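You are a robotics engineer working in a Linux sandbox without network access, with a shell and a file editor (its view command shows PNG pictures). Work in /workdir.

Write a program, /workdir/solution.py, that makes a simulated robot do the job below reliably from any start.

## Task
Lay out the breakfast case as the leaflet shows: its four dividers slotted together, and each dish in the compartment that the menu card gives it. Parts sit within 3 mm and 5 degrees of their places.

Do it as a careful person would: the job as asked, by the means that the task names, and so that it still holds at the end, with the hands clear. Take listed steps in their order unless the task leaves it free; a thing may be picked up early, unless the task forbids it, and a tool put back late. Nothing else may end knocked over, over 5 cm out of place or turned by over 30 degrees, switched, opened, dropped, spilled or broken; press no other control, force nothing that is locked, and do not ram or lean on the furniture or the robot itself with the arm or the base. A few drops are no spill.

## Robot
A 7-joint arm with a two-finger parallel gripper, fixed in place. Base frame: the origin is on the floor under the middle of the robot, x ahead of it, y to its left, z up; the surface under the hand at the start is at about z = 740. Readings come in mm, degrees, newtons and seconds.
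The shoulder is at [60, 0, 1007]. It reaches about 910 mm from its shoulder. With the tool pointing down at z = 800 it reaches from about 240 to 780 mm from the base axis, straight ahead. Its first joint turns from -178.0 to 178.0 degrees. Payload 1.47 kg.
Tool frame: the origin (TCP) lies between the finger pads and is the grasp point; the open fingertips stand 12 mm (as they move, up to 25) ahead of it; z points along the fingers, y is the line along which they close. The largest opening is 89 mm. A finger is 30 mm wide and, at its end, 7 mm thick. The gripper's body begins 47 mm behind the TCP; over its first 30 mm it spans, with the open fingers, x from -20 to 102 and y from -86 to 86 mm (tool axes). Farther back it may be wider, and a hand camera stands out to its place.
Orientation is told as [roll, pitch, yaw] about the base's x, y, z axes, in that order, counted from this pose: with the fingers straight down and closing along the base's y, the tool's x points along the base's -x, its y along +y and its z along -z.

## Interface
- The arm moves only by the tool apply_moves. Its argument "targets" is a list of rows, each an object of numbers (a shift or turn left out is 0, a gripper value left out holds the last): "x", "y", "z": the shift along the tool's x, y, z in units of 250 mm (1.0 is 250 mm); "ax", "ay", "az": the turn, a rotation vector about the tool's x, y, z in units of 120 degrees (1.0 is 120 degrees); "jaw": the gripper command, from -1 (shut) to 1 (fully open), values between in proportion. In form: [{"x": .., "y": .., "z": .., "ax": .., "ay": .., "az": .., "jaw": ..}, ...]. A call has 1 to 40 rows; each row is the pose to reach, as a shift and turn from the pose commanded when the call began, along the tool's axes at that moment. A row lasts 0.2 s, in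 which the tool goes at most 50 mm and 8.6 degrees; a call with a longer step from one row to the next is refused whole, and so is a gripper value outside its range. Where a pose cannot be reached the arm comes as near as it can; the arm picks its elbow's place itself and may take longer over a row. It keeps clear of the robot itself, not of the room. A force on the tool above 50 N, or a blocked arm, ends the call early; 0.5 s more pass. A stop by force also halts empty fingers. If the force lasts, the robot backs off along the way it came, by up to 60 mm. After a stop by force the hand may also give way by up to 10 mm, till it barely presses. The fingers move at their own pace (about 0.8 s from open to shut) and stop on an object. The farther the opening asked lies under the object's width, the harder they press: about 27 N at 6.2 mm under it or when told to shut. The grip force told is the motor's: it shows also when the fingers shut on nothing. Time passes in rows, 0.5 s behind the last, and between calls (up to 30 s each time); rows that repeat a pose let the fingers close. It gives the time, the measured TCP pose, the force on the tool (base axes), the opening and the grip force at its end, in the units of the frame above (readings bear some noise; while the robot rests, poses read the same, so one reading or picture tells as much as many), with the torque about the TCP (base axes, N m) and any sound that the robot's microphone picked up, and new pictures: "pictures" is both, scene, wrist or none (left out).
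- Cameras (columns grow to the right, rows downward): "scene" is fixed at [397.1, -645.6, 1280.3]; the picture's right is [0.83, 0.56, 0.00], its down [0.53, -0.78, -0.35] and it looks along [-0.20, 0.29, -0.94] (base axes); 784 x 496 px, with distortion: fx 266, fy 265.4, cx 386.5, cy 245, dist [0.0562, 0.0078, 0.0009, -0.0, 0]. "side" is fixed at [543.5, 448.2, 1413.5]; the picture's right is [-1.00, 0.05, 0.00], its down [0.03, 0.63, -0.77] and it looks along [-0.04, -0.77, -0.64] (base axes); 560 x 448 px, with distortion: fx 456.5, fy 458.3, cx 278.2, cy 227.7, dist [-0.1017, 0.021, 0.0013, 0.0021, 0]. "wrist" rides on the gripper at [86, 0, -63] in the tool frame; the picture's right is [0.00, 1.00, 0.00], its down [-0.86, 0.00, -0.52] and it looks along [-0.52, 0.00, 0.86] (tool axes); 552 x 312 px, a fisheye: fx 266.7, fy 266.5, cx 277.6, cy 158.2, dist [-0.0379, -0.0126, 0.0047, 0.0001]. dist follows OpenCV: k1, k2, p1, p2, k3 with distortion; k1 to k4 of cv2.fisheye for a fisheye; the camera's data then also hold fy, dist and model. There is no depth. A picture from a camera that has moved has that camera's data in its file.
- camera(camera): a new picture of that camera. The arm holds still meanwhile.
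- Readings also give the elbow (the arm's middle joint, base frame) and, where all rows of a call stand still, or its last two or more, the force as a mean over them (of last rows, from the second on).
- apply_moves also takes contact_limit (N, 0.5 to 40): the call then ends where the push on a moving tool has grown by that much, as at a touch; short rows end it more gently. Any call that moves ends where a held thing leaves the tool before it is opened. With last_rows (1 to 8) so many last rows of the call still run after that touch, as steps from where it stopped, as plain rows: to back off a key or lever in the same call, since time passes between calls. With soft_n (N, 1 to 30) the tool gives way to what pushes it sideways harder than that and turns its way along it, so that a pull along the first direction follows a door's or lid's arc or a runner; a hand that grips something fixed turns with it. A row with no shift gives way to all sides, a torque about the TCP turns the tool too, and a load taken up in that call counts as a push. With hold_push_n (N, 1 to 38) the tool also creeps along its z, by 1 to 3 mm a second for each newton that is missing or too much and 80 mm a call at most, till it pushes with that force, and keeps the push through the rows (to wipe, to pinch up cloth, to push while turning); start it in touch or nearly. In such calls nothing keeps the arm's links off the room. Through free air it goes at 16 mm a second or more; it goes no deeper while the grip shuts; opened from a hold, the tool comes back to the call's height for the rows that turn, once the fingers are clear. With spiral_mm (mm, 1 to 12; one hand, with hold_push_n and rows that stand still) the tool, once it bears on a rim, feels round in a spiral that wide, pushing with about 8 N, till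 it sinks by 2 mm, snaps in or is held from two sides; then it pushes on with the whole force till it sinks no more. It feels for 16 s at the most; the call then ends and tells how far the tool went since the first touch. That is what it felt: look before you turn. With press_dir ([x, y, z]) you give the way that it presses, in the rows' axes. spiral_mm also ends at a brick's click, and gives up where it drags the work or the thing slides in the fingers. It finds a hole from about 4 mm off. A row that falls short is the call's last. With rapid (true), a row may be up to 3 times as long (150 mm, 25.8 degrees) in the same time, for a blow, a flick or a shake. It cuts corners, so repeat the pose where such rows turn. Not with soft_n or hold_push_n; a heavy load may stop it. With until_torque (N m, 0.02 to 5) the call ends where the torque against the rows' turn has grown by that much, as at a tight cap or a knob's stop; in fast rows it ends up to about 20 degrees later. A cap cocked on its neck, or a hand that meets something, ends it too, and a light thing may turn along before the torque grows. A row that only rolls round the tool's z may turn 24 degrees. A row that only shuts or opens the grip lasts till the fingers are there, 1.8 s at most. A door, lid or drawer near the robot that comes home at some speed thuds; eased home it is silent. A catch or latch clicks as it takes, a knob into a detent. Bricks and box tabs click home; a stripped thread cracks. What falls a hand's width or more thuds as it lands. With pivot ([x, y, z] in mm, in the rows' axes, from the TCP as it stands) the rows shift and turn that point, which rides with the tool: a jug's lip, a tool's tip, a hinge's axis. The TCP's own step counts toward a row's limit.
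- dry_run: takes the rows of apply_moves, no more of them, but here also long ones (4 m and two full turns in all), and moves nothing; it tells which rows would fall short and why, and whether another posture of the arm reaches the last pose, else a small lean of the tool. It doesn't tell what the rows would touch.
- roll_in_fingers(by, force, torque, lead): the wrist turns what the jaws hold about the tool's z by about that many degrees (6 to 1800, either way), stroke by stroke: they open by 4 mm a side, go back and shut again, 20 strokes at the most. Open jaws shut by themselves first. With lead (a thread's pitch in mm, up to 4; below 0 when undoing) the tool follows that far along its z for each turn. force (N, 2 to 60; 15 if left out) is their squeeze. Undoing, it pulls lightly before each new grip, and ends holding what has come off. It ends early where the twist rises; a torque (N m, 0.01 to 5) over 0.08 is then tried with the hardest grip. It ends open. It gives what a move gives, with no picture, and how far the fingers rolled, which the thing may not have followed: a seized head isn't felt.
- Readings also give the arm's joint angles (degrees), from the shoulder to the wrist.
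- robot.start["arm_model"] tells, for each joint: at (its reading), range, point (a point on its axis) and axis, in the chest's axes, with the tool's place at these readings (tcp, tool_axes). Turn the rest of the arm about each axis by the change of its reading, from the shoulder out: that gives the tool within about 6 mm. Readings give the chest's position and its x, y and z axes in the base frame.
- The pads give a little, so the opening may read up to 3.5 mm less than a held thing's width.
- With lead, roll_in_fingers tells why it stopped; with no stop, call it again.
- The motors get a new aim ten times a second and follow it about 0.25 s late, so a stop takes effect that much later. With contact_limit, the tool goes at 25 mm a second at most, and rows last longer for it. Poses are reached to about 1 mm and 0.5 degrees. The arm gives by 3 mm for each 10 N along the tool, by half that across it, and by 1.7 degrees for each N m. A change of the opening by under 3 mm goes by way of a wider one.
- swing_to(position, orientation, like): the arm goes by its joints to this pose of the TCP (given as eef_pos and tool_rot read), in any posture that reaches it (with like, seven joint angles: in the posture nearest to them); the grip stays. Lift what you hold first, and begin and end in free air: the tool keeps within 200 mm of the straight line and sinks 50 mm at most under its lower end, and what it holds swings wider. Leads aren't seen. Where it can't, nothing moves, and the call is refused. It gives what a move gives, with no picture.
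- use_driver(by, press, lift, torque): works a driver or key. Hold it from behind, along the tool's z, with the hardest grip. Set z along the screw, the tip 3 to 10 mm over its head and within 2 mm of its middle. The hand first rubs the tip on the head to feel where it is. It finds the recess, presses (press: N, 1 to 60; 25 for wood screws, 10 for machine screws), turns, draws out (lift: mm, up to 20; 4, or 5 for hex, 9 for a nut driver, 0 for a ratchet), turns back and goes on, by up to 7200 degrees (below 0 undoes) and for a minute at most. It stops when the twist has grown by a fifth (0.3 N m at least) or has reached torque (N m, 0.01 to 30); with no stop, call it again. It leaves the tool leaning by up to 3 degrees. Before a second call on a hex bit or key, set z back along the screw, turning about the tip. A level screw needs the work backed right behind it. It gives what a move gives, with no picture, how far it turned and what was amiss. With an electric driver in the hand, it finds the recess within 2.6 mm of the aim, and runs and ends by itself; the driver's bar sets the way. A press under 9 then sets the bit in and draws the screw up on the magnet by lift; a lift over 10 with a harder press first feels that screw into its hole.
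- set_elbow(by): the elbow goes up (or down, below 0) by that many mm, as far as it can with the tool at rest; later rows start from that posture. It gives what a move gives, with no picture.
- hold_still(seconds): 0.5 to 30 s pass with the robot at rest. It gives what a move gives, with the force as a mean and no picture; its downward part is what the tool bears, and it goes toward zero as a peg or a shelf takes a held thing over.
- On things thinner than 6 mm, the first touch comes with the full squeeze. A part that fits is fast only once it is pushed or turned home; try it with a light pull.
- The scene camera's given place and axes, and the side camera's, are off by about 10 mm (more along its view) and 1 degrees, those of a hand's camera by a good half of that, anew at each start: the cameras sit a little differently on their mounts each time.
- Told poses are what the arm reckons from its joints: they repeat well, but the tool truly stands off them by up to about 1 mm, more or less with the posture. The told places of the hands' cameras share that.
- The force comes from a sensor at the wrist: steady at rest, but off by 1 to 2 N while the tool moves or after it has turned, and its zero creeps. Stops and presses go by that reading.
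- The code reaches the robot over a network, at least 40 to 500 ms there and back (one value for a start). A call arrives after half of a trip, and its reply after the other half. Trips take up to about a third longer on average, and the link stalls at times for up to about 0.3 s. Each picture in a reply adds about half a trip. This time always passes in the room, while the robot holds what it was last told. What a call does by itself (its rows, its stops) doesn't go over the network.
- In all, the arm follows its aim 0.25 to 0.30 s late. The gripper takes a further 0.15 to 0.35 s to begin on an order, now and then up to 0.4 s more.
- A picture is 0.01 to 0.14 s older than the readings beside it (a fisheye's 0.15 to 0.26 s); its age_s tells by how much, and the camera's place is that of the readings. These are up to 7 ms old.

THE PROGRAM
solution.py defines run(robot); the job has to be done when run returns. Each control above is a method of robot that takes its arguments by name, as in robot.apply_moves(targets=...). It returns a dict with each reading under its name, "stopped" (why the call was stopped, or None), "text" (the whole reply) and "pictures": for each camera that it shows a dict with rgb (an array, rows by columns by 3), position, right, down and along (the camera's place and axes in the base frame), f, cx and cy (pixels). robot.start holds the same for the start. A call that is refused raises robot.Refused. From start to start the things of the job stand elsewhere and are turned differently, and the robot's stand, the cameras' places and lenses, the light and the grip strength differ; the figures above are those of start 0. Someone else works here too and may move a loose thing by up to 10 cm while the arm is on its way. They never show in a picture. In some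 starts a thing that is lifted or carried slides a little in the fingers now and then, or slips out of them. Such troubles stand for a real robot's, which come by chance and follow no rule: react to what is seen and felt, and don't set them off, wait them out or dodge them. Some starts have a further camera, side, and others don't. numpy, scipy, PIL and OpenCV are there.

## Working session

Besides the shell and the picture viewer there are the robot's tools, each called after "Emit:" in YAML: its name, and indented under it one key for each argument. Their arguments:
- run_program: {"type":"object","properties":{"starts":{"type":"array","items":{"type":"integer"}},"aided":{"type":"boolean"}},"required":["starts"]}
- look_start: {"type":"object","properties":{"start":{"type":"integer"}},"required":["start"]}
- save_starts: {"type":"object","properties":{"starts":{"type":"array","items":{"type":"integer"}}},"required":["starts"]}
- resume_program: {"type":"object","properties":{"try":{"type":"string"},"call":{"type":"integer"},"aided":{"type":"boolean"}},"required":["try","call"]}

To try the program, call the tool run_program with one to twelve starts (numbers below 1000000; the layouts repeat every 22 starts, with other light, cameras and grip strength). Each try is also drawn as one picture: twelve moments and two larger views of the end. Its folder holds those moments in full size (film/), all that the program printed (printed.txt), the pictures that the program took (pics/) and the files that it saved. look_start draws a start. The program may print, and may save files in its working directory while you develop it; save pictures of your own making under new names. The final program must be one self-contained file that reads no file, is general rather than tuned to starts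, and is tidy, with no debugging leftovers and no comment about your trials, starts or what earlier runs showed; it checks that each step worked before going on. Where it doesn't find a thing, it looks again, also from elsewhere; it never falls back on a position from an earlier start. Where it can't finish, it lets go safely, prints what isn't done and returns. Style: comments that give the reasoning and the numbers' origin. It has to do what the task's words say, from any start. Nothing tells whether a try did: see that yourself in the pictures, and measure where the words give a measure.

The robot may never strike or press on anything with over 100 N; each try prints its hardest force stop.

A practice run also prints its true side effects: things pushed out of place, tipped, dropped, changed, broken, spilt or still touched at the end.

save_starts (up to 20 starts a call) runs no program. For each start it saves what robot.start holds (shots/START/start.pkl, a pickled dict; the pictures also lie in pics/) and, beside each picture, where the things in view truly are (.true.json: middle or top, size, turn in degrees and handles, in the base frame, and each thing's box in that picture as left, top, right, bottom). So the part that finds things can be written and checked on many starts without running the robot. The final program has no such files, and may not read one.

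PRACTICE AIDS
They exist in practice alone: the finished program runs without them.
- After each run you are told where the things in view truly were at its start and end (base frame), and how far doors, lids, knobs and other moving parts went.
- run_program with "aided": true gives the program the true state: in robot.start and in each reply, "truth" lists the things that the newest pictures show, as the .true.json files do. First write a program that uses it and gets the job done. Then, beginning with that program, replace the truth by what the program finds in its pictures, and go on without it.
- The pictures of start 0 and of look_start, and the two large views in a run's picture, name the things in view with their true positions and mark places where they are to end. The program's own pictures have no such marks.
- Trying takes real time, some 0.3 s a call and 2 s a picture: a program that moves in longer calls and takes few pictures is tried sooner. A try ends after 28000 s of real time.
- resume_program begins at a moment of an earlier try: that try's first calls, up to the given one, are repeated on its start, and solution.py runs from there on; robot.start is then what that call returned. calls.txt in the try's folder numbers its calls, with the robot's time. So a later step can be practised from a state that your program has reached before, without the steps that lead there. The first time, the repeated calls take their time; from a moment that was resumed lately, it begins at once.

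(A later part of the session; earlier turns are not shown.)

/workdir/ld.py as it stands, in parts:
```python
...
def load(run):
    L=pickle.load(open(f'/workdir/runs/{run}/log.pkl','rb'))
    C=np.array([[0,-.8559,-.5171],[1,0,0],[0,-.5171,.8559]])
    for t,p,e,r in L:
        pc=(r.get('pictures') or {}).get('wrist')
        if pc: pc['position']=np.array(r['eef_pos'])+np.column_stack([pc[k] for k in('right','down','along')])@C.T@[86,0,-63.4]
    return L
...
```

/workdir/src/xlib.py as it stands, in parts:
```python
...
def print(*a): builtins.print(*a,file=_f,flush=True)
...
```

Emit:
run_program:
  starts: [200,201,202,203,204,205,206,207,208,209,210,211]

```text
start 200: the program ran to its end; ended at 854 s after 419 calls; force stops 0; side effects: none; picture: runs/019_start200/film.png
truly, at the start (base frame, mm): black lacquer breakfast case middle [508.0, 78.0, 755.0], turned -76.0 degrees; long red divider middle [527.0, 332.0, 761.0], turned -78.0 degrees; short black divider middle [629.0, 354.0, 761.0], turned -78.0 degrees; long red divider middle [578.0, 343.0, 761.0], turned -78.0 degrees; short black divider middle [680.0, 365.0, 761.0], turned -78.0 degrees; brown dish middle [323.0, -17.0, 762.0], turned -72.0 degrees; white dish middle [634.0, -417.0, 762.0], turned 171.0 degrees; teal dish middle [723.0, 68.0, 762.0], turned 6.0 degrees; yellow dish middle [395.0, -222.0, 762.0], turned -69.0 degrees; blue dish middle [709.0, 212.0, 762.0], turned 59.0 degrees; pink dish middle [525.0, -353.0, 762.0], turned 4.0 degrees; purple dish middle [531.0, -192.0, 762.0], turned 178.0 degrees; orange dish middle [626.0, -118.0, 762.0], turned 64.0 degrees; green dish middle [688.0, -19.0, 762.0], turned -100.0 degrees; divider holder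 middle [604.0, 348.0, 748.0], turned -78.0 degrees
truly, at the end (base frame, mm): black lacquer breakfast case middle [509.0, 77.0, 755.0], turned -76.0 degrees; long red divider middle [540.0, 85.0, 761.0], turned 104.0 degrees; short black divider middle [517.0, 42.0, 761.0], turned -166.0 degrees; long red divider middle [476.0, 69.0, 761.0], turned 104.0 degrees; short black divider middle [500.0, 112.0, 761.0], turned 14.0 degrees; brown dish middle [428.0, 131.0, 770.0], turned -12.0 degrees; white dish middle [444.0, 61.0, 770.0], turned -177.0 degrees; teal dish middle [463.0, -9.0, 770.0], turned -4.0 degrees; yellow dish middle [491.0, 147.0, 770.0], turned -54.0 degrees; blue dish middle [509.0, 76.0, 770.0], turned 20.0 degrees; pink dish middle [528.0, 7.0, 770.0], turned 44.0 degrees; purple dish middle [555.0, 163.0, 770.0], turned -98.0 degrees; orange dish middle [573.0, 92.0, 770.0], turned 40.0 degrees; green dish middle [589.0, 23.0, 770.0], turned -100.0 degrees; divider holder middle [603.0, 348.0, 748.0], turned -78.0 degrees; menu card middle [799.0, -262.0, 834.0], turned -111.0 degrees
left short divider: it slipped out of the fingers
teal dish: it slipped out of the fingers
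The breakfast case is laid out.

start 201: the program ran to its end; ended at 475 s after 270 calls; force stops 0; side effects: none; picture: runs/019_start201/film.png
truly, at the start (base frame, mm): black lacquer breakfast case middle [626.0, 94.0, 755.0], turned -89.0 degrees; long red divider middle [516.0, 401.0, 761.0], turned -111.0 degrees; short black divider middle [613.0, 364.0, 761.0], turned -111.0 degrees; long red divider middle [564.0, 383.0, 761.0], turned -111.0 degrees; short black divider middle [661.0, 345.0, 761.0], turned -111.0 degrees; brown dish middle [596.0, -245.0, 762.0], turned 88.0 degrees; white dish middle [605.0, -372.0, 762.0], turned -89.0 degrees; teal dish middle [509.0, -73.0, 762.0], turned -87.0 degrees; yellow dish middle [668.0, -300.0, 762.0], turned -10.0 degrees; blue dish middle [366.0, 51.0, 762.0], turned 112.0 degrees; pink dish middle [311.0, -85.0, 762.0], turned 82.0 degrees; purple dish middle [387.0, -375.0, 762.0], turned 96.0 degrees; orange dish middle [687.0, -168.0, 762.0], turned 178.0 degrees; green dish middle [601.0, -144.0, 762.0], turned 147.0 degrees
truly, at the end (base frame, mm): black lacquer breakfast case middle [626.0, 94.0, 755.0], turned -89.0 degrees; long red divider middle [659.0, 95.0, 761.0], turned -89.0 degrees; short black divider middle [627.0, 58.0, 761.0], turned -179.0 degrees; long red divider middle [593.0, 94.0, 761.0], turned -89.0 degrees; short black divider middle [626.0, 130.0, 761.0], turned -179.0 degrees; brown dish middle [560.0, 165.0, 770.0], turned 76.0 degrees; white dish middle [561.0, 93.0, 770.0], turned -11.0 degrees; teal dish middle [562.0, 21.0, 770.0], turned -87.0 degrees; yellow dish middle [626.0, 166.0, 770.0], turned 55.0 degrees; blue dish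 middle [627.0, 94.0, 770.0], turned 142.0 degrees; pink dish middle [627.0, 22.0, 770.0], turned 100.0 degrees; purple dish middle [692.0, 167.0, 770.0], turned -168.0 degrees; orange dish middle [693.0, 95.0, 770.0], turned -117.0 degrees; green dish middle [693.0, 23.0, 770.0], turned 159.0 degrees; divider holder middle [589.0, 373.0, 748.0], turned -111.0 degrees; leaflet middle [883.0, 98.0, 873.0], turned -85.0 degrees
The breakfast case is laid out.

start 202: the program ran to its end; ended at 479 s after 270 calls; force stops 0; side effects: none; picture: runs/019_start202/film.png
truly, at the start (base frame, mm): black lacquer breakfast case middle [634.0, 109.0, 755.0], turned -88.0 degrees; long red divider middle [579.0, 398.0, 761.0], turned -74.0 degrees; short black divider middle [679.0, 427.0, 761.0], turned -74.0 degrees; long red divider middle [629.0, 412.0, 761.0], turned -74.0 degrees; short black divider middle [729.0, 441.0, 761.0], turned -74.0 degrees; brown dish middle [616.0, -233.0, 762.0], turned 140.0 degrees; white dish middle [527.0, -117.0, 762.0], turned -71.0 degrees; teal dish middle [392.0, 14.0, 762.0], turned 166.0 degrees; yellow dish middle [628.0, -143.0, 762.0], turned -55.0 degrees; blue dish middle [382.0, 174.0, 762.0], turned 16.0 degrees; pink dish middle [434.0, -129.0, 762.0], turned -103.0 degrees; purple dish middle [421.0, -216.0, 762.0], turned 169.0 degrees; orange dish middle [468.0, -28.0, 762.0], turned -86.0 degrees; green dish middle [569.0, -326.0, 762.0], turned 57.0 degrees; menu card middle [803.0, -231.0, 834.0], turned -117.0 degrees
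truly, at the end (base frame, mm): black lacquer breakfast case middle [634.0, 109.0, 755.0], turned -88.0 degrees; long red divider middle [666.0, 110.0, 761.0], turned -88.0 degrees; short black divider middle [635.0, 73.0, 761.0], turned -178.0 degrees; long red divider middle [600.0, 108.0, 761.0], turned -88.0 degrees; short black divider middle [632.0, 145.0, 761.0], turned -179.0 degrees; brown dish middle [566.0, 179.0, 770.0], turned 128.0 degrees; white dish middle [569.0, 108.0, 770.0], turned -17.0 degrees; teal dish middle [570.0, 36.0, 770.0], turned 172.0 degrees; yellow dish middle [632.0, 180.0, 770.0], turned -1.0 degrees; blue dish middle [635.0, 109.0, 770.0], turned 28.0 degrees; pink dish middle [636.0, 38.0, 770.0], turned -79.0 degrees; purple dish middle [699.0, 183.0, 770.0], turned -113.0 degrees; orange dish middle [700.0, 111.0, 770.0], turned -32.0 degrees; green dish middle [702.0, 39.0, 770.0], turned 93.0 degrees; leaflet middle [893.0, 124.0, 873.0], turned -94.0 degrees; divider holder middle [654.0, 419.0, 748.0], turned -74.0 degrees
The breakfast case is laid out.

start 203: the program ran to its end; ended at 484 s after 272 calls; force stops 0; side effects: none; picture: runs/019_start203/film.png
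truly, at the start (base frame, mm): black lacquer breakfast case middle [620.0, 235.0, 755.0], turned 178.0 degrees; long red divider middle [529.0, 508.0, 761.0], turned -91.0 degrees; short black divider middle [633.0, 505.0, 761.0], turned -91.0 degrees; long red divider middle [581.0, 506.0, 761.0], turned -91.0 degrees; short black divider middle [685.0, 504.0, 761.0], turned -91.0 degrees; brown dish middle [604.0, -128.0, 762.0], turned -106.0 degrees; white dish middle [580.0, -222.0, 762.0], turned 144.0 degrees; teal dish middle [400.0, 48.0, 762.0], turned -42.0 degrees; yellow dish middle [722.0, -41.0, 762.0], turned -1.0 degrees; blue dish middle [416.0, 246.0, 762.0], turned -150.0 degrees; pink dish middle [353.0, -53.0, 762.0], turned 109.0 degrees; purple dish middle [380.0, -166.0, 762.0], turned -65.0 degrees; orange dish middle [706.0, 60.0, 762.0], turned 31.0 degrees; green dish middle [577.0, 60.0, 762.0], turned -147.0 degrees
truly, at the end (base frame, mm): black lacquer breakfast case middle [620.0, 235.0, 755.0], turned 178.0 degrees; long red divider middle [622.0, 267.0, 761.0], turned 178.0 degrees; short black divider middle [657.0, 233.0, 761.0], turned -92.0 degrees; long red divider middle [619.0, 201.0, 761.0], turned 178.0 degrees; short black divider middle [585.0, 236.0, 761.0], turned -92.0 degrees; brown dish middle [547.0, 172.0, 770.0], turned -46.0 degrees; white dish middle [619.0, 170.0, 770.0], turned -144.0 degrees; teal dish middle [689.0, 167.0, 770.0], turned 6.0 degrees; yellow dish middle [549.0, 237.0, 770.0], turned 40.0 degrees; blue dish middle [621.0, 235.0, 770.0], turned -138.0 degrees; pink dish middle [692.0, 232.0, 770.0], turned 175.0 degrees; purple dish middle [551.0, 304.0, 770.0], turned -6.0 degrees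; orange dish middle [623.0, 300.0, 770.0], turned 55.0 degrees; green dish middle [695.0, 298.0, 770.0], turned -129.0 degrees; leaflet middle [872.0, 230.0, 873.0], turned -90.0 degrees; divider holder middle [607.0, 506.0, 748.0], turned -91.0 degrees
The breakfast case is laid out.

start 204: the program ran to its end; ended at 458 s after 271 calls; force stops 0; side effects: none; picture: runs/019_start204/film.png
truly, at the start (base frame, mm): black lacquer breakfast case middle [441.0, 127.0, 755.0], turned -82.0 degrees; long red divider middle [519.0, 468.0, 761.0], turned -115.0 degrees; short black divider middle [613.0, 423.0, 761.0], turned -115.0 degrees; long red divider middle [566.0, 445.0, 761.0], turned -115.0 degrees; short black divider middle [660.0, 400.0, 761.0], turned -115.0 degrees; brown dish middle [566.0, -151.0, 762.0], turned -141.0 degrees; white dish middle [592.0, -243.0, 762.0], turned 117.0 degrees; teal dish middle [695.0, 152.0, 762.0], turned 113.0 degrees; yellow dish middle [705.0, -151.0, 762.0], turned 27.0 degrees; blue dish middle [698.0, 253.0, 762.0], turned -54.0 degrees; pink dish middle [496.0, -302.0, 762.0], turned -40.0 degrees; purple dish middle [345.0, -58.0, 762.0], turned 165.0 degrees; orange dish middle [689.0, 62.0, 762.0], turned 26.0 degrees; green dish middle [634.0, -56.0, 762.0], turned 63.0 degrees; divider holder middle [589.0, 434.0, 748.0], turned -115.0 degrees
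truly, at the end (base frame, mm): black lacquer breakfast case middle [441.0, 127.0, 755.0], turned -82.0 degrees; long red divider middle [474.0, 132.0, 761.0], turned -82.0 degrees; short black divider middle [446.0, 92.0, 761.0], turned -171.0 degrees; long red divider middle [409.0, 122.0, 761.0], turned -82.0 degrees; short black divider middle [436.0, 163.0, 761.0], turned -171.0 degrees; brown dish middle [367.0, 189.0, 770.0], turned -153.0 degrees; white dish middle [377.0, 118.0, 770.0], turned -171.0 degrees; teal dish middle [387.0, 47.0, 770.0], turned 103.0 degrees; yellow dish middle [431.0, 199.0, 770.0], turned 87.0 degrees; blue dish middle [443.0, 128.0, 770.0], turned -30.0 degrees; pink dish middle [453.0, 56.0, 770.0], turned 2.0 degrees; purple dish middle [498.0, 208.0, 770.0], turned -129.0 degrees; orange dish middle [508.0, 138.0, 770.0], turned 74.0 degrees; green dish middle [518.0, 66.0, 770.0], turned 76.0 degrees; divider holder middle [589.0, 434.0, 748.0], turned -115.0 degrees
The breakfast case is laid out.

start 205: the program ran to its end; ended at 458 s after 269 calls; force stops 0; side effects: none; picture: runs/019_start205/film.png
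truly, at the start (base frame, mm): black lacquer breakfast case middle [612.0, 241.0, 755.0], turned -86.0 degrees; long red divider middle [510.0, 547.0, 761.0], turned -115.0 degrees; short black divider middle [604.0, 503.0, 761.0], turned -115.0 degrees; long red divider middle [557.0, 525.0, 761.0], turned -115.0 degrees; short black divider middle [651.0, 481.0, 761.0], turned -115.0 degrees; brown dish middle [301.0, 2.0, 762.0], turned -8.0 degrees; white dish middle [710.0, 8.0, 762.0], turned 140.0 degrees; teal dish middle [416.0, 67.0, 762.0], turned -65.0 degrees; yellow dish middle [713.0, -98.0, 762.0], turned -111.0 degrees; blue dish middle [562.0, 63.0, 762.0], turned 55.0 degrees; pink dish middle [450.0, 181.0, 762.0], turned 149.0 degrees; purple dish middle [439.0, -28.0, 762.0], turned 96.0 degrees; orange dish middle [663.0, -255.0, 762.0], turned -63.0 degrees; green dish middle [565.0, -137.0, 762.0], turned -116.0 degrees
truly, at the end (base frame, mm): black lacquer breakfast case middle [612.0, 241.0, 755.0], turned -86.0 degrees; long red divider middle [645.0, 243.0, 761.0], turned -86.0 degrees; short black divider middle [614.0, 205.0, 761.0], turned -176.0 degrees; long red divider middle [579.0, 239.0, 761.0], turned -86.0 degrees; short black divider middle [609.0, 277.0, 761.0], turned -176.0 degrees; brown dish middle [543.0, 308.0, 770.0], turned -44.0 degrees; white dish middle [548.0, 236.0, 770.0], turned 104.0 degrees; teal dish middle [552.0, 164.0, 770.0], turned -59.0 degrees; yellow dish middle [609.0, 312.0, 770.0], turned -141.0 degrees; blue dish middle [613.0, 240.0, 770.0], turned 13.0 degrees; pink dish middle [618.0, 169.0, 770.0], turned 142.0 degrees; purple dish middle [674.0, 317.0, 770.0], turned 150.0 degrees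; orange dish middle [678.0, 245.0, 770.0], turned 10.0 degrees; green dish middle [683.0, 174.0, 770.0], turned -80.0 degrees; divider holder middle [580.0, 514.0, 748.0], turned -115.0 degrees; leaflet middle [916.0, 281.0, 873.0], turned -92.0 degrees
The breakfast case is laid out.

start 206: the program ran to its end; ended at 523 s after 286 calls; force stops 0; side effects: none; picture: runs/019_start206/film.png
truly, at the start (base frame, mm): black lacquer breakfast case middle [505.0, 66.0, 755.0], turned 93.0 degrees; long red divider middle [571.0, 324.0, 761.0], turned -85.0 degrees; short black divider middle [674.0, 332.0, 761.0], turned -85.0 degrees; long red divider middle [623.0, 328.0, 761.0], turned -85.0 degrees; short black divider middle [726.0, 337.0, 761.0], turned -85.0 degrees; brown dish middle [590.0, -222.0, 762.0], turned -85.0 degrees; white dish middle [709.0, -215.0, 762.0], turned -121.0 degrees; teal dish middle [414.0, 303.0, 762.0], turned -155.0 degrees; yellow dish middle [527.0, -364.0, 762.0], turned -107.0 degrees; blue dish middle [786.0, -15.0, 762.0], turned 86.0 degrees; pink dish middle [676.0, -322.0, 762.0], turned -156.0 degrees; purple dish middle [490.0, -162.0, 762.0], turned -11.0 degrees; orange dish middle [685.0, 4.0, 762.0], turned 38.0 degrees; green dish middle [610.0, -103.0, 762.0], turned 23.0 degrees
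truly, at the end (base frame, mm): black lacquer breakfast case middle [505.0, 66.0, 755.0], turned 93.0 degrees; long red divider middle [538.0, 68.0, 761.0], turned -87.0 degrees; short black divider middle [507.0, 29.0, 761.0], turned -177.0 degrees; long red divider middle [472.0, 64.0, 761.0], turned -87.0 degrees; short black divider middle [503.0, 101.0, 761.0], turned -177.0 degrees; brown dish middle [436.0, 134.0, 770.0], turned -97.0 degrees; white dish middle [439.0, 61.0, 770.0], turned -138.0 degrees; teal dish middle [444.0, -10.0, 770.0], turned 164.0 degrees; yellow dish middle [501.0, 138.0, 770.0], turned -29.0 degrees; blue dish middle [504.0, 66.0, 770.0], turned 134.0 degrees; pink dish middle [509.0, -6.0, 770.0], turned -126.0 degrees; purple dish middle [567.0, 142.0, 770.0], turned 55.0 degrees; orange dish middle [572.0, 71.0, 770.0], turned 86.0 degrees; green dish middle [574.0, -3.0, 770.0], turned 35.0 degrees; divider holder middle [649.0, 330.0, 748.0], turned -85.0 degrees
left short divider: it slipped out of the fingers
The breakfast case is laid out.

start 207: the program ran to its end; ended at 523 s after 290 calls; force stops 0; side effects: none; picture: runs/019_start207/film.png
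truly, at the start (base frame, mm): black lacquer breakfast case middle [572.0, -394.0, 755.0], turned -137.0 degrees; long red divider middle [736.0, -133.0, 761.0], turned -167.0 degrees; short black divider middle [759.0, -235.0, 761.0], turned -167.0 degrees; long red divider middle [747.0, -184.0, 761.0], turned -167.0 degrees; short black divider middle [771.0, -285.0, 761.0], turned -167.0 degrees; brown dish middle [147.0, -457.0, 762.0], turned -177.0 degrees; white dish middle [229.0, -326.0, 762.0], turned 53.0 degrees; teal dish middle [444.0, -632.0, 762.0], turned 142.0 degrees; yellow dish middle [339.0, -679.0, 762.0], turned 53.0 degrees; blue dish middle [373.0, -462.0, 762.0], turned -70.0 degrees; pink dish middle [336.0, -536.0, 762.0], turned 135.0 degrees; purple dish middle [191.0, -549.0, 762.0], turned 110.0 degrees; orange dish middle [433.0, -301.0, 762.0], turned 127.0 degrees; green dish middle [230.0, -638.0, 762.0], turned -68.0 degrees
truly, at the end (base frame, mm): black lacquer breakfast case middle [572.0, -394.0, 755.0], turned -137.0 degrees; long red divider middle [595.0, -419.0, 761.0], turned -137.0 degrees; short black divider middle [546.0, -419.0, 761.0], turned 133.0 degrees; long red divider middle [550.0, -371.0, 761.0], turned -137.0 degrees; short black divider middle [599.0, -370.0, 761.0], turned 133.0 degrees; brown dish middle [581.0, -297.0, 770.0], turned 177.0 degrees; white dish middle [527.0, -347.0, 770.0], turned 107.0 degrees; teal dish middle [475.0, -394.0, 770.0], turned 164.0 degrees; yellow dish middle [625.0, -345.0, 770.0], turned 107.0 degrees; blue dish middle [573.0, -394.0, 770.0], turned -22.0 degrees; pink dish middle [520.0, -442.0, 770.0], turned 153.0 degrees; purple dish middle [670.0,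 -393.0, 770.0], turned -172.0 degrees; orange dish middle [617.0, -442.0, 770.0], turned 168.0 degrees; green dish middle [566.0, -491.0, 770.0], turned -36.0 degrees; divider holder middle [753.0, -209.0, 748.0], turned -167.0 degrees; leaflet middle [774.0, -531.0, 873.0], turned -135.0 degrees
The breakfast case is laid out.

start 208: the program ran to its end; ended at 580 s after 275 calls; force stops 0; side effects: none; picture: runs/019_start208/film.png
truly, at the start (base frame, mm): black lacquer breakfast case middle [626.0, 84.0, 755.0], turned -82.0 degrees; long red divider middle [447.0, 367.0, 761.0], turned -91.0 degrees; short black divider middle [551.0, 366.0, 761.0], turned -91.0 degrees; long red divider middle [499.0, 367.0, 761.0], turned -91.0 degrees; short black divider middle [603.0, 366.0, 761.0], turned -91.0 degrees; brown dish middle [608.0, -270.0, 762.0], turned -92.0 degrees; white dish middle [688.0, -396.0, 762.0], turned 3.0 degrees; teal dish middle [388.0, -40.0, 762.0], turned 28.0 degrees; yellow dish middle [594.0, -405.0, 762.0], turned -175.0 degrees; blue dish middle [448.0, -138.0, 762.0], turned -152.0 degrees; pink dish middle [533.0, -215.0, 762.0], turned -161.0 degrees; purple dish middle [509.0, -297.0, 762.0], turned -164.0 degrees; orange dish middle [607.0, -119.0, 762.0], turned 29.0 degrees; green dish middle [722.0, -130.0, 762.0], turned 47.0 degrees
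truly, at the end (base frame, mm): black lacquer breakfast case middle [626.0, 84.0, 755.0], turned -82.0 degrees; long red divider middle [658.0, 88.0, 761.0], turned -82.0 degrees; short black divider middle [631.0, 48.0, 761.0], turned -172.0 degrees; long red divider middle [593.0, 79.0, 761.0], turned -82.0 degrees; short black divider middle [621.0, 119.0, 761.0], turned -172.0 degrees; brown dish middle [551.0, 146.0, 770.0], turned -98.0 degrees; white dish middle [561.0, 75.0, 770.0], turned 179.0 degrees; teal dish middle [571.0, 3.0, 770.0], turned 34.0 degrees; yellow dish middle [617.0, 155.0, 770.0], turned -89.0 degrees; blue dish middle [626.0, 84.0, 770.0], turned -86.0 degrees; pink dish middle [635.0, 12.0, 770.0], turned -137.0 degrees; purple dish middle [682.0, 164.0, 770.0], turned -74.0 degrees; orange dish middle [692.0, 93.0, 770.0], turned 94.0 degrees; green dish middle [701.0, 22.0, 770.0], turned 62.0 degrees; divider holder middle [525.0, 367.0, 748.0], turned -91.0 degrees; leaflet middle [866.0, 162.0, 873.0], turned -87.0 degrees
The breakfast case is laid out.

start 209: the program ran to its end; ended at 481 s after 269 calls; force stops 0; side effects: none; picture: runs/019_start209/film.png
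truly, at the start (base frame, mm): black lacquer breakfast case middle [570.0, 56.0, 755.0], turned 179.0 degrees; long red divider middle [595.0, 325.0, 761.0], turned -113.0 degrees; short black divider middle [691.0, 285.0, 761.0], turned -113.0 degrees; long red divider middle [643.0, 305.0, 761.0], turned -113.0 degrees; short black divider middle [739.0, 265.0, 761.0], turned -113.0 degrees; brown dish middle [408.0, -246.0, 762.0], turned 106.0 degrees; white dish middle [709.0, -171.0, 762.0], turned -114.0 degrees; teal dish middle [502.0, -159.0, 762.0], turned -17.0 degrees; yellow dish middle [698.0, -415.0, 762.0], turned -58.0 degrees; blue dish middle [607.0, -279.0, 762.0], turned 72.0 degrees; pink dish middle [686.0, -329.0, 762.0], turned 174.0 degrees; purple dish middle [454.0, -329.0, 762.0], turned -19.0 degrees; orange dish middle [586.0, -105.0, 762.0], turned 9.0 degrees; green dish middle [625.0, -192.0, 762.0], turned -110.0 degrees; divider holder middle [667.0, 295.0, 748.0], turned -113.0 degrees
truly, at the end (base frame, mm): black lacquer breakfast case middle [570.0, 56.0, 755.0], turned 179.0 degrees; long red divider middle [571.0, 89.0, 761.0], turned 179.0 degrees; short black divider middle [606.0, 55.0, 761.0], turned -92.0 degrees; long red divider middle [570.0, 23.0, 761.0], turned 179.0 degrees; short black divider middle [535.0, 57.0, 761.0], turned -92.0 degrees; brown dish middle [497.0, -8.0, 770.0], turned 88.0 degrees; white dish middle [569.0, -9.0, 770.0], turned -150.0 degrees; teal dish middle [641.0, -11.0, 770.0], turned -52.0 degrees; yellow dish middle [499.0, 57.0, 770.0], turned 104.0 degrees; blue dish middle [571.0, 56.0, 770.0], turned 144.0 degrees; pink dish middle [642.0, 55.0, 770.0], turned -102.0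 degrees; purple dish middle [500.0, 124.0, 770.0], turned 41.0 degrees; orange dish middle [572.0, 122.0, 770.0], turned 39.0 degrees; green dish middle [643.0, 121.0, 770.0], turned -80.0 degrees; divider holder middle [667.0, 295.0, 748.0], turned -113.0 degrees; leaflet middle [914.0, 127.0, 873.0], turned -90.0 degrees
The breakfast case is laid out.

start 210: the program ran to its end; ended at 506 s after 272 calls; force stops 0; side effects: none; picture: runs/019_start210/film.png
truly, at the start (base frame, mm): black lacquer breakfast case middle [617.0, 139.0, 755.0], turned 11.0 degrees; long red divider middle [499.0, 399.0, 761.0], turned -92.0 degrees; short black divider middle [603.0, 396.0, 761.0], turned -92.0 degrees; long red divider middle [551.0, 397.0, 761.0], turned -92.0 degrees; short black divider middle [655.0, 394.0, 761.0], turned -92.0 degrees; brown dish middle [581.0, -186.0, 762.0], turned -34.0 degrees; white dish middle [696.0, -72.0, 762.0], turned 95.0 degrees; teal dish middle [406.0, 189.0, 762.0], turned 25.0 degrees; yellow dish middle [711.0, -201.0, 762.0], turned -98.0 degrees; blue dish middle [662.0, -311.0, 762.0], turned 69.0 degrees; pink dish middle [612.0, -81.0, 762.0], turned -132.0 degrees; purple dish middle [383.0, -156.0, 762.0], turned -63.0 degrees; orange dish middle [489.0, -48.0, 762.0], turned -176.0 degrees; green dish middle [368.0, 12.0, 762.0], turned 155.0 degrees; divider holder middle [577.0, 396.0, 748.0], turned -92.0 degrees
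truly, at the end (base frame, mm): black lacquer breakfast case middle [617.0, 139.0, 755.0], turned 11.0 degrees; long red divider middle [612.0, 171.0, 761.0], turned -169.0 degrees; short black divider middle [653.0, 145.0, 761.0], turned -80.0 degrees; long red divider middle [624.0, 107.0, 761.0], turned -169.0 degrees; short black divider middle [582.0, 132.0, 761.0], turned -79.0 degrees; brown dish middle [560.0, 62.0, 770.0], turned -58.0 degrees; white dish middle [630.0, 74.0, 770.0], turned 59.0 degrees; teal dish middle [701.0, 88.0, 770.0], turned -48.0 degrees; yellow dish middle [547.0, 126.0, 770.0], turned -20.0 degrees; blue dish middle [617.0, 140.0, 770.0], turned 159.0 degrees; pink dish middle [688.0, 153.0, 770.0], turned -59.0 degrees; purple dish middle [535.0, 190.0, 770.0], turned -15.0 degrees; orange dish middle [605.0, 204.0, 770.0], turned -152.0 degrees; green dish middle [676.0, 217.0, 770.0], turned 173.0 degrees; divider holder middle [577.0, 396.0, 748.0], turned -92.0 degrees; leaflet middle [883.0, 179.0, 873.0], turned -92.0 degrees
The breakfast case is laid out.

start 211: the program ran to its end; ended at 471 s after 274 calls; force stops 0; side effects: none; picture: runs/019_start211/film.png
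truly, at the start (base frame, mm): black lacquer breakfast case middle [622.0, 131.0, 755.0], turned 95.0 degrees; long red divider middle [439.0, 361.0, 761.0], turned -90.0 degrees; short black divider middle [543.0, 361.0, 761.0], turned -90.0 degrees; long red divider middle [491.0, 361.0, 761.0], turned -90.0 degrees; short black divider middle [595.0, 362.0, 761.0], turned -90.0 degrees; brown dish middle [513.0, -291.0, 762.0], turned -54.0 degrees; white dish middle [662.0, -265.0, 762.0], turned 25.0 degrees; teal dish middle [508.0, -46.0, 762.0], turned -17.0 degrees; yellow dish middle [352.0, -189.0, 762.0], turned 172.0 degrees; blue dish middle [590.0, -58.0, 762.0], turned 70.0 degrees; pink dish middle [593.0, -159.0, 762.0], turned -177.0 degrees; purple dish middle [360.0, -96.0, 762.0], turned 161.0 degrees; orange dish middle [684.0, -79.0, 762.0], turned 166.0 degrees; green dish middle [410.0, 96.0, 762.0], turned 118.0 degrees
truly, at the end (base frame, mm): black lacquer breakfast case middle [622.0, 132.0, 755.0], turned 95.0 degrees; long red divider middle [654.0, 134.0, 761.0], turned -85.0 degrees; short black divider middle [625.0, 96.0, 761.0], turned -176.0 degrees; long red divider middle [589.0, 129.0, 761.0], turned -85.0 degrees; short black divider middle [619.0, 168.0, 761.0], turned -175.0 degrees; brown dish middle [551.0, 199.0, 770.0], turned 17.0 degrees; white dish middle [556.0, 127.0, 770.0], turned 91.0 degrees; teal dish middle [563.0, 55.0, 770.0], turned -5.0 degrees; yellow dish middle [616.0, 203.0, 770.0], turned 166.0 degrees; blue dish middle [621.0, 131.0, 770.0], turned 40.0 degrees; pink dish middle [628.0, 60.0, 770.0], turned -153.0 degrees; purple dish middle [682.0, 209.0, 770.0], turned -134.0 degrees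; orange dish middle [687.0, 137.0, 770.0], turned -140.0 degrees; green dish middle [693.0, 65.0, 770.0], turned 106.0 degrees; leaflet middle [890.0, 167.0, 873.0], turned -94.0 degrees; divider holder middle [517.0, 361.0, 748.0], turned -90.0 degrees
The breakfast case is laid out.
```

```bash
cd /workdir && ls runs/019_start209 runs/019_start209/film && cat runs/019_start209/printed.txt && ls shots | head -50 && ls shots/$(ls shots | head -1) shots/$(ls shots | head -1)/pics
```

```text
runs/019_start209:
calls.txt
film
film.png
log.pkl
out.txt
pics
printed.txt
solution.py

runs/019_start209/film:
00_0s.png
01_24s.png
02_48s.png
03_78s.png
04_104s.png
05_134s.png
06_170s.png
07_215s.png
08_269s.png
09_318s.png
10_397s.png
11_481s.png
The breakfast case is laid out.
0
1
10
11
12
13
14
15
16
17
18
19
2
20
21
22
23
24
25
26
27
28
29
3
30
31
32
33
34
35
36
37
38
39
4
5
6
7
8
9
shots/0:
pics
start.pkl

shots/0/pics:
000_scene.json
000_scene.png
000_scene.true.json
000_side.json
000_side.png
000_side.true.json
000_wrist.json
000_wrist.png
000_wrist.true.json
```

View /workdir/runs/019_start209/film.png

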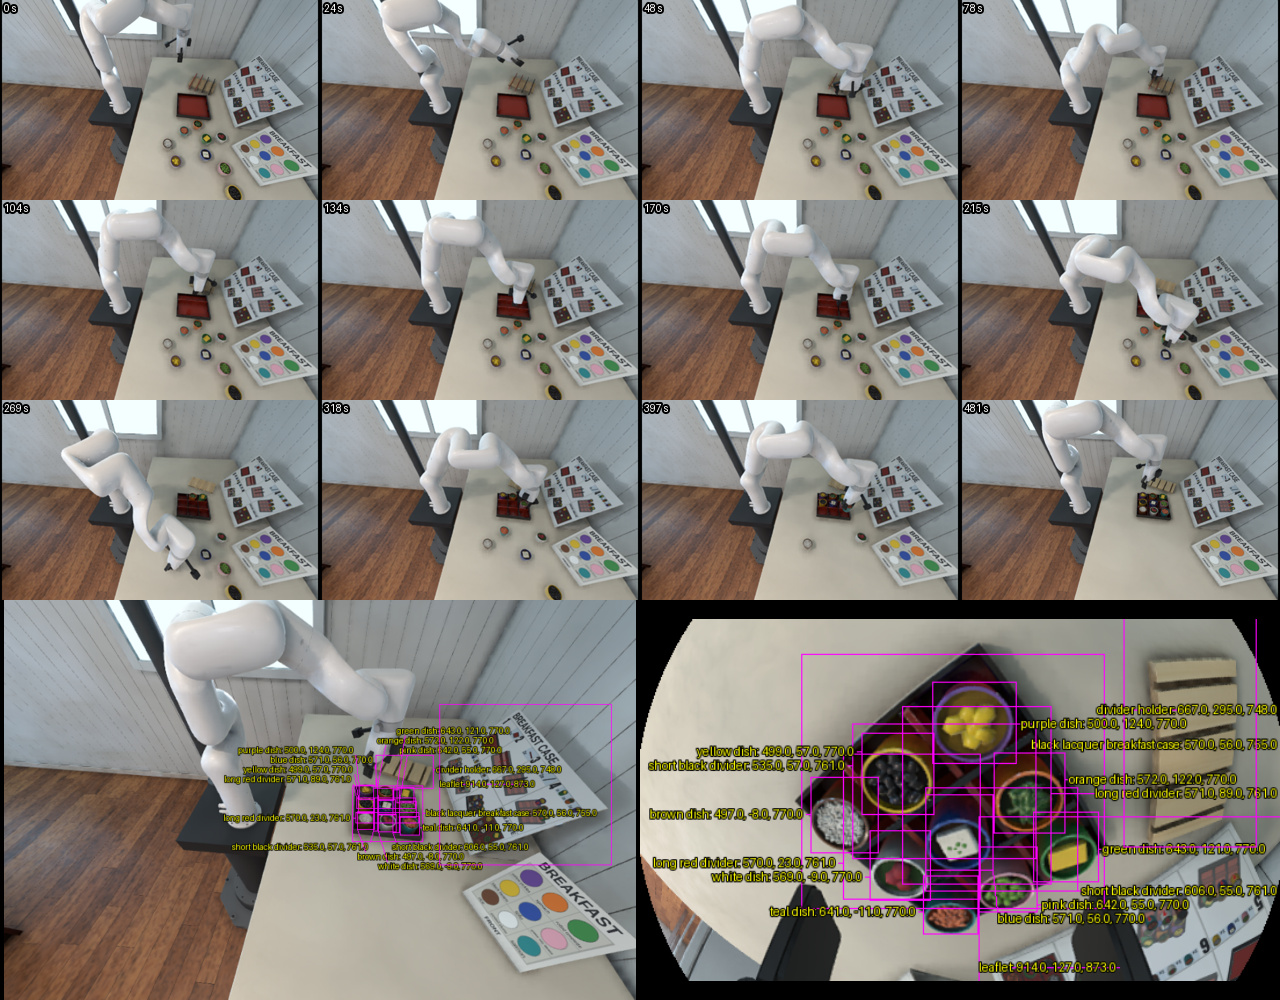

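```bash
cd /workdir && ls v src pics | head -80; python3 - <<'E'
import json,glob
for s in range(22):
    for f in sorted(glob.glob(f'shots/{s}/pics/*true.json')):
        d=json.load(open(f))
        L=d if isinstance(d,list) else d.get('things',d)
        c=[o for o in L if 'case' in o['name']]
        if c: print(s,c[0]); break
E
```

```text
pics:

src:
x1.py
x2.py
x3.py
x4.py
x5.py
xlib.py

v:
a.png
b.png
c.png
sc0.png
sc1.png
sc2.png
si0.png
si1.png
0 {'name': 'black lacquer breakfast case', 'centre': [590.0, -328.0, 755.0], 'size': [222.0, 204.0, 30.0], 'yaw': -135.0, 'tilt': 0, 'foot_top_z': [740.0, 770.0], 'box': [485, 200, 655, 328]}
1 {'name': 'black lacquer breakfast case', 'centre': [527.0, 117.0, 755.0], 'size': [222.0, 204.0, 30.0], 'yaw': -5.0, 'tilt': 0, 'foot_top_z': [740.0, 770.0], 'box': [306, 205, 423, 288]}
2 {'name': 'black lacquer breakfast case', 'centre': [508.0, 78.0, 755.0], 'size': [222.0, 204.0, 30.0], 'yaw': -76.0, 'tilt': 0, 'foot_top_z': [740.0, 770.0], 'box': [295, 260, 378, 339]}
3 {'name': 'black lacquer breakfast case', 'centre': [626.0, 94.0, 755.0], 'size': [222.0, 204.0, 30.0], 'yaw': -89.0, 'tilt': 0, 'foot_top_z': [740.0, 770.0], 'box': [200, 265, 306, 338]}
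4 {'name': 'black lacquer breakfast case', 'centre': [634.0, 109.0, 755.0], 'size': [222.0, 204.0, 30.0], 'yaw': -88.0, 'tilt': 0, 'foot_top_z': [740.0, 770.0], 'box': [351, 205, 456, 282]}
5 {'name': 'black lacquer breakfast case', 'centre': [620.0, 235.0, 755.0], 'size': [222.0, 204.0, 30.0], 'yaw': 178.0, 'tilt': 0, 'foot_top_z': [740.0, 770.0], 'box': [572, 230, 711, 344]}
6 {'name': 'black lacquer breakfast case', 'centre': [441.0, 127.0, 755.0], 'size': [222.0, 204.0, 30.0], 'yaw': -82.0, 'tilt': 0, 'foot_top_z': [740.0, 770.0], 'box': [487, 218, 589, 311]}
7 {'name': 'black lacquer breakfast case', 'centre': [612.0, 241.0, 755.0], 'size': [222.0, 204.0, 30.0], 'yaw': -86.0, 'tilt': 0, 'foot_top_z': [740.0, 770.0], 'box': [250, 239, 351, 313]}
8 {'name': 'black lacquer breakfast case', 'centre': [505.0, 66.0, 755.0], 'size': [222.0, 204.0, 30.0], 'yaw': 93.0, 'tilt': 0, 'foot_top_z': [740.0, 770.0], 'box': [505, 224, 623, 330]}
9 {'name': 'black lacquer breakfast case', 'centre': [572.0, -394.0, 755.0], 'size': [222.0, 204.0, 30.0], 'yaw': -137.0, 'tilt': 0, 'foot_top_z': [740.0, 770.0], 'box': [538, 229, 679, 362]}
10 {'name': 'black lacquer breakfast case', 'centre': [626.0, 84.0, 755.0], 'size': [222.0, 204.0, 30.0], 'yaw': -82.0, 'tilt': 0, 'foot_top_z': [740.0, 770.0], 'box': [211, 210, 314, 316]}
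11 {'name': 'black lacquer breakfast case', 'centre': [570.0, 56.0, 755.0], 'size': [222.0, 204.0, 30.0], 'yaw': 179.0, 'tilt': 0, 'foot_top_z': [740.0, 770.0], 'box': [250, 209, 365, 289]}
12 {'name': 'black lacquer breakfast case', 'centre': [617.0, 139.0, 755.0], 'size': [222.0, 204.0, 30.0], 'yaw': 11.0, 'tilt': 0, 'foot_top_z': [740.0, 770.0], 'box': [548, 218, 663, 320]}
13 {'name': 'black lacquer breakfast case', 'centre': [622.0, 131.0, 755.0], 'size': [222.0, 204.0, 30.0], 'yaw': 95.0, 'tilt': 0, 'foot_top_z': [740.0, 770.0], 'box': [275, 217, 383, 305]}
14 {'name': 'black lacquer breakfast case', 'centre': [628.0, 119.0, 755.0], 'size': [222.0, 204.0, 30.0], 'yaw': -1.0, 'tilt': 0, 'foot_top_z': [740.0, 770.0], 'box': [549, 176, 668, 274]}
15 {'name': 'black lacquer breakfast case', 'centre': [597.0, 116.0, 755.0], 'size': [222.0, 204.0, 30.0], 'yaw': -84.0, 'tilt': 0, 'foot_top_z': [740.0, 770.0], 'box': [396, 203, 494, 270]}
16 {'name': 'black lacquer breakfast case', 'centre': [538.0, -415.0, 755.0], 'size': [222.0, 204.0, 30.0], 'yaw': -117.0, 'tilt': 0, 'foot_top_z': [740.0, 770.0], 'box': [296, 120, 425, 236]}
17 {'name': 'black lacquer breakfast case', 'centre': [590.0, 270.0, 755.0], 'size': [222.0, 204.0, 30.0], 'yaw': -90.0, 'tilt': 0, 'foot_top_z': [740.0, 770.0], 'box': [233, 191, 329, 266]}
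18 {'name': 'black lacquer breakfast case', 'centre': [596.0, -385.0, 755.0], 'size': [222.0, 204.0, 30.0], 'yaw': -135.0, 'tilt': 0, 'foot_top_z': [740.0, 770.0], 'box': [474, 197, 625, 335]}
19 {'name': 'black lacquer breakfast case', 'centre': [541.0, 115.0, 755.0], 'size': [222.0, 204.0, 30.0], 'yaw': -96.0, 'tilt': 0, 'foot_top_z': [740.0, 770.0], 'box': [302, 209, 399, 287]}
20 {'name': 'black lacquer breakfast case', 'centre': [628.0, 122.0, 755.0], 'size': [222.0, 204.0, 30.0], 'yaw': -93.0, 'tilt': 0, 'foot_top_z': [740.0, 770.0], 'box': [463, 195, 552, 266]}
21 {'name': 'black lacquer breakfast case', 'centre': [438.0, 96.0, 755.0], 'size': [222.0, 204.0, 30.0], 'yaw': 7.0, 'tilt': 0, 'foot_top_z': [740.0, 770.0], 'box': [113, 265, 289, 389]}
```

Emit:
look_start:
  start: 11

```text
t: 0.0
eef_pos: [460.4, -48.5, 1031.8]
tool_rot: [0.0, 0.0, 0.1]
wrist_force: [0.0, 0.0, 0.0]
moment: [0.0, 0.0, 0.0]
gripper_width: 88.8
finger_force: 0.0
joint angles: [-93.6, -48.1, 61.6, 118.2, 40.9, 89.9, 137.2]
elbow: [119.0, 197.9, 1221.0]
chest position: [-0.1, -0.3, 1007.2]
chest axes: [[1.0, 0.0004, 0.0], [-0.0004, 1.0, 0.0], [0.0, 0.0, 1.0]]
pictures: runs/020_start11/pics/000_scene.png, runs/020_start11/pics/000_wrist.png, runs/020_start11/pics/000_side.png
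```

View /workdir/runs/020_start11/pics/000_scene.png

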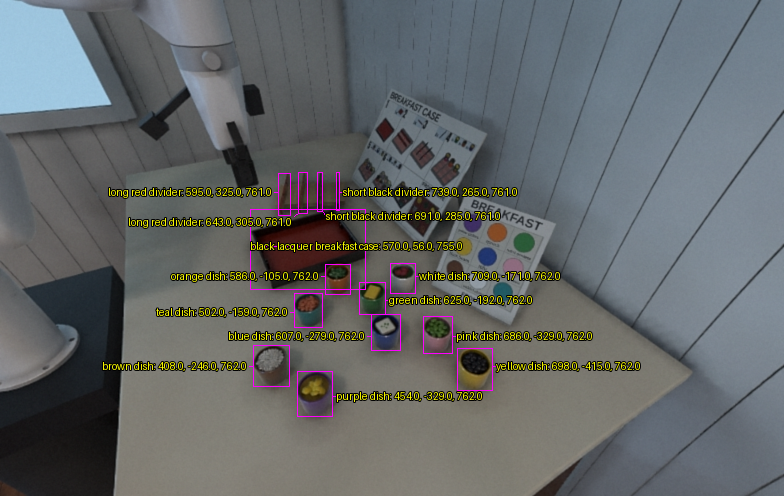

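View /workdir/runs/020_start11/pics/000_wrist.png

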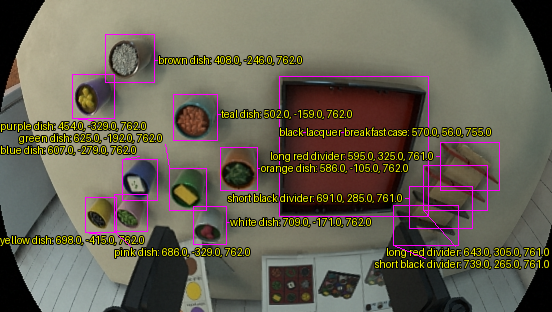

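View /workdir/runs/020_start11/pics/000_side.png

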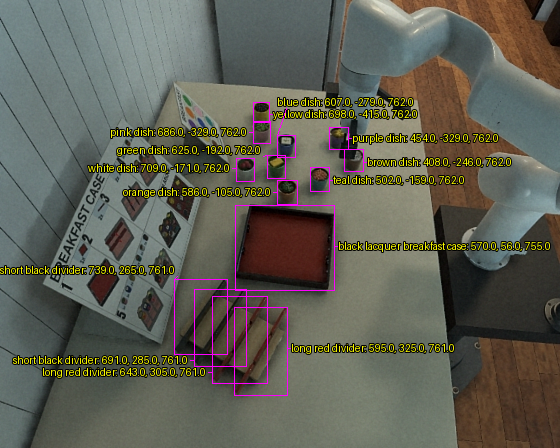

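```bash
cd /workdir && ls runs | tr '\n' ' '; for r in runs/00[1-6]*; do echo $r $(ls $r/pics | wc -l); done; head -30 src/x1.py; head -30 src/x2.py
```

```text
003_start1 004_start13 005_start1 006_start1 007_start1 008_start1 008_start13 008_start15 008_start19 008_start23 008_start3 009_start44 009_start45 009_start47 009_start50 009_start52 009_start53 009_start54 009_start58 009_start59 009_start62 009_start63 009_start65 010_start18 010_start4 011_start17 011_start18 011_start52 011_start54 011_start58 011_start63 011_start70 011_start71 011_start72 011_start73 011_start74 011_start75 012_start17 012_start70 012_start76 012_start77 012_start78 012_start84 013_start85 013_start86 014_start87 014_start88 014_start89 015_start87 015_start88 015_start89 016_start100 016_start101 016_start102 016_start103 016_start104 016_start105 016_start106 016_start107 016_start108 016_start109 016_start110 016_start111 017_start112 017_start113 017_start114 017_start115 017_start116 017_start117 018_start114 018_start115 018_start117 018_start123 018_start127 018_start128 019_start200 019_start201 019_start202 019_start203 019_start204 019_start205 019_start206 019_start207 019_start208 019_start209 019_start210 019_start211 020_start11 runs/003_start1 6
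runs/004_start13 6
runs/005_start1 104
runs/006_start1 52
def run(robot):
    a=Arm(robot)
    print(os.getcwd(), robot.start.keys()); print(robot.start['truth'])
    r=a.go([480,100,1050],rpy(0,0,0),pic='wrist',hold=1); print(r['text']); print(r.keys())
    # leaflet and card
    for y in (290,190,90):
        a.go([690,y,930],rpy(0,-40,0),pic='wrist',hold=1,tag='leaf')
    for y in (60,190,300):
        a.go([720,y,850],rpy(0,-30,0),pic='wrist',hold=1,tag='leaf')
    a.go([700,0,900],rpy(0,-30,0))
    a.go([750,-150,880],rpy(0,-30,0),pic='wrist',hold=1,tag='card')
    c=np.array([527,117,0.])
    a.go([600,0,900],rpy(0,0,0))
    for yaw in (-5,85,175,85,-5,-95):
        a.go(c+[0,0,900],rpy(0,0,yaw),pic='wrist',hold=1,tag='case')
        d=np.array([np.cos(np.radians(yaw)),np.sin(np.radians(yaw)),0])
        a.go(c+70*d+[0,0,800],rpy(0,0,yaw),pic='wrist',hold=1,tag='casein')
        a.go(c-100*d+[0,0,810],rpy(0,0,yaw),pic='wrist',hold=1,tag='caseout')
    h=np.array([476,368,0.])
    for yaw in (-101,-11,79):
        a.go(h+[0,0,900],rpy(0,0,yaw),pic='wrist',hold=1,tag='rack')
        d=np.array([np.cos(np.radians(yaw)),np.sin(np.radians(yaw)),0])
        a.go(h+40*d+[0,0,810],rpy(0,0,yaw),pic='wrist',hold=1,tag='rack')
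        a.go(h-80*d+[0,0,810],rpy(0,0,yaw),pic='wrist',hold=1,tag='rack')
    a.go([350,200,900],rpy(0,0,0))
    for j in (1,.6,.3,0,-.4,-.8,-1):
        a.go(jaw=j,hold=4,pic='both',tag='jaw%g'%j)
    a.save()
def main(a,robot):
    T=robot.start['truth']
    case=[t for t in T if 'case' in t['name']][0]; c=np.array(case['centre'])*[1,1,0]
    dv=sorted([t for t in T if t['name'].endswith('divider')],key=lambda t:np.hypot(t['centre'][0]-60,t['centre'][1]))
    h=np.mean([t['centre'] for t in dv],0)*[1,1,0]
    p=a.p; s=np.sign(robot.start['joint angles'][6])
    print(a.swing(p,[0,0,az(p)+180-s*120])['text'])
    ys=sorted([case['yaw']+90*k for k in range(4)],key=lambda y:-s*wrap(az(c)+180-y))
    ys=[y for y in ys if abs(wrap(az(c)+180-y))<150]
    for y in ys:
        a.go(c+[0,0,930],[0,0,y],pic='wrist',hold=1,tag='case')
        a.go(c+[0,0,830],[0,0,y],pic='wrist',hold=1,tag='case')
        a.go(c+[0,0,790]+ud(y)*60,[0,0,y],pic='wrist',hold=1,tag='casein')
        if abs(wrap(az(c)+180-y))>45: a.go(c+[0,0,830]-ud(y)*110,[0,0,y],pic='wrist',hold=1,tag='caseout')
        a.go(c+[0,0,850],[0,0,y])
    # small moves
    p=c+[0,0,850];e=[0,0,y]
    for d in ([0,0,0],[0,0,0],[.5,0,0],[1,0,0],[1,1,0],[0,0,0],[0,0,0],[0,0,-10],[0,0,-20],[0,0,-30],[0,0,-30]):
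        a.go(p+d,e,step=5,tag='small')
    y=min([dv[0]['yaw'],dv[0]['yaw']+180],key=lambda y:abs(wrap(az(h)+180-y)))
    a.go(h+[0,0,900],[0,0,y],pic='both',hold=1,tag='rack')
    for t in dv:
        a.go(np.array(t['centre'])*[1,1,0]+[0,0,830]+ud(y)*30,[0,0,y],pic='wrist',hold=1,tag='rack')
    g=np.array(dv[1]['centre'])*[1,1,0]
    a.go(g+[0,0,810],[0,0,y],jaw=0,hold=3,pic='wrist',tag='rack')
    print(a.go(g+[0,0,765],[0,0,y],step=3,contact_limit=3,pic='wrist',tag='touch')['text'])
    print(a.go(a.p-ud(az(h))*80,None,step=4,hold_push_n=10,pic='both',tag='drag')['text'])
    print([t for t in a.last['truth'] if 'divider' in t['name']])
    a.go(a.p+[0,0,60],None,pic='both',tag='up')
```

```bash
cd /workdir && ls runs/005_start1/pics | grep png | head -30 | tr '\n' ' '; python3 - <<'E'
import cv2,glob,numpy as np
F=sorted(glob.glob('runs/005_start1/pics/*wrist.png'))
print(F[:12])
I=[cv2.imread(f) for f in F[2:10]]
M=np.vstack([np.hstack(I[i:i+2]) for i in range(0,8,2)])
cv2.imwrite('v/a.png',cv2.resize(M,None,fx=1.4,fy=1.4,interpolation=cv2.INTER_CUBIC))
E
```

```text
000_scene.png 000_side.png 000_wrist.png 001_wrist.png 002_wrist.png 003_wrist.png 005_wrist.png 006_wrist.png 007_wrist.png 008_wrist.png 011_wrist.png 014_wrist.png 015_wrist.png 016_wrist.png 018_wrist.png 019_wrist.png 020_wrist.png 022_wrist.png 023_wrist.png 024_wrist.png 025_wrist.png 027_wrist.png 028_wrist.png 029_wrist.png 031_wrist.png 032_wrist.png 033_wrist.png 035_wrist.png 036_wrist.png 037_wrist.png ['runs/005_start1/pics/000_wrist.png', 'runs/005_start1/pics/001_wrist.png', 'runs/005_start1/pics/002_wrist.png', 'runs/005_start1/pics/003_wrist.png', 'runs/005_start1/pics/005_wrist.png', 'runs/005_start1/pics/006_wrist.png', 'runs/005_start1/pics/007_wrist.png', 'runs/005_start1/pics/008_wrist.png',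 'runs/005_start1/pics/011_wrist.png', 'runs/005_start1/pics/014_wrist.png', 'runs/005_start1/pics/015_wrist.png', 'runs/005_start1/pics/016_wrist.png']
```

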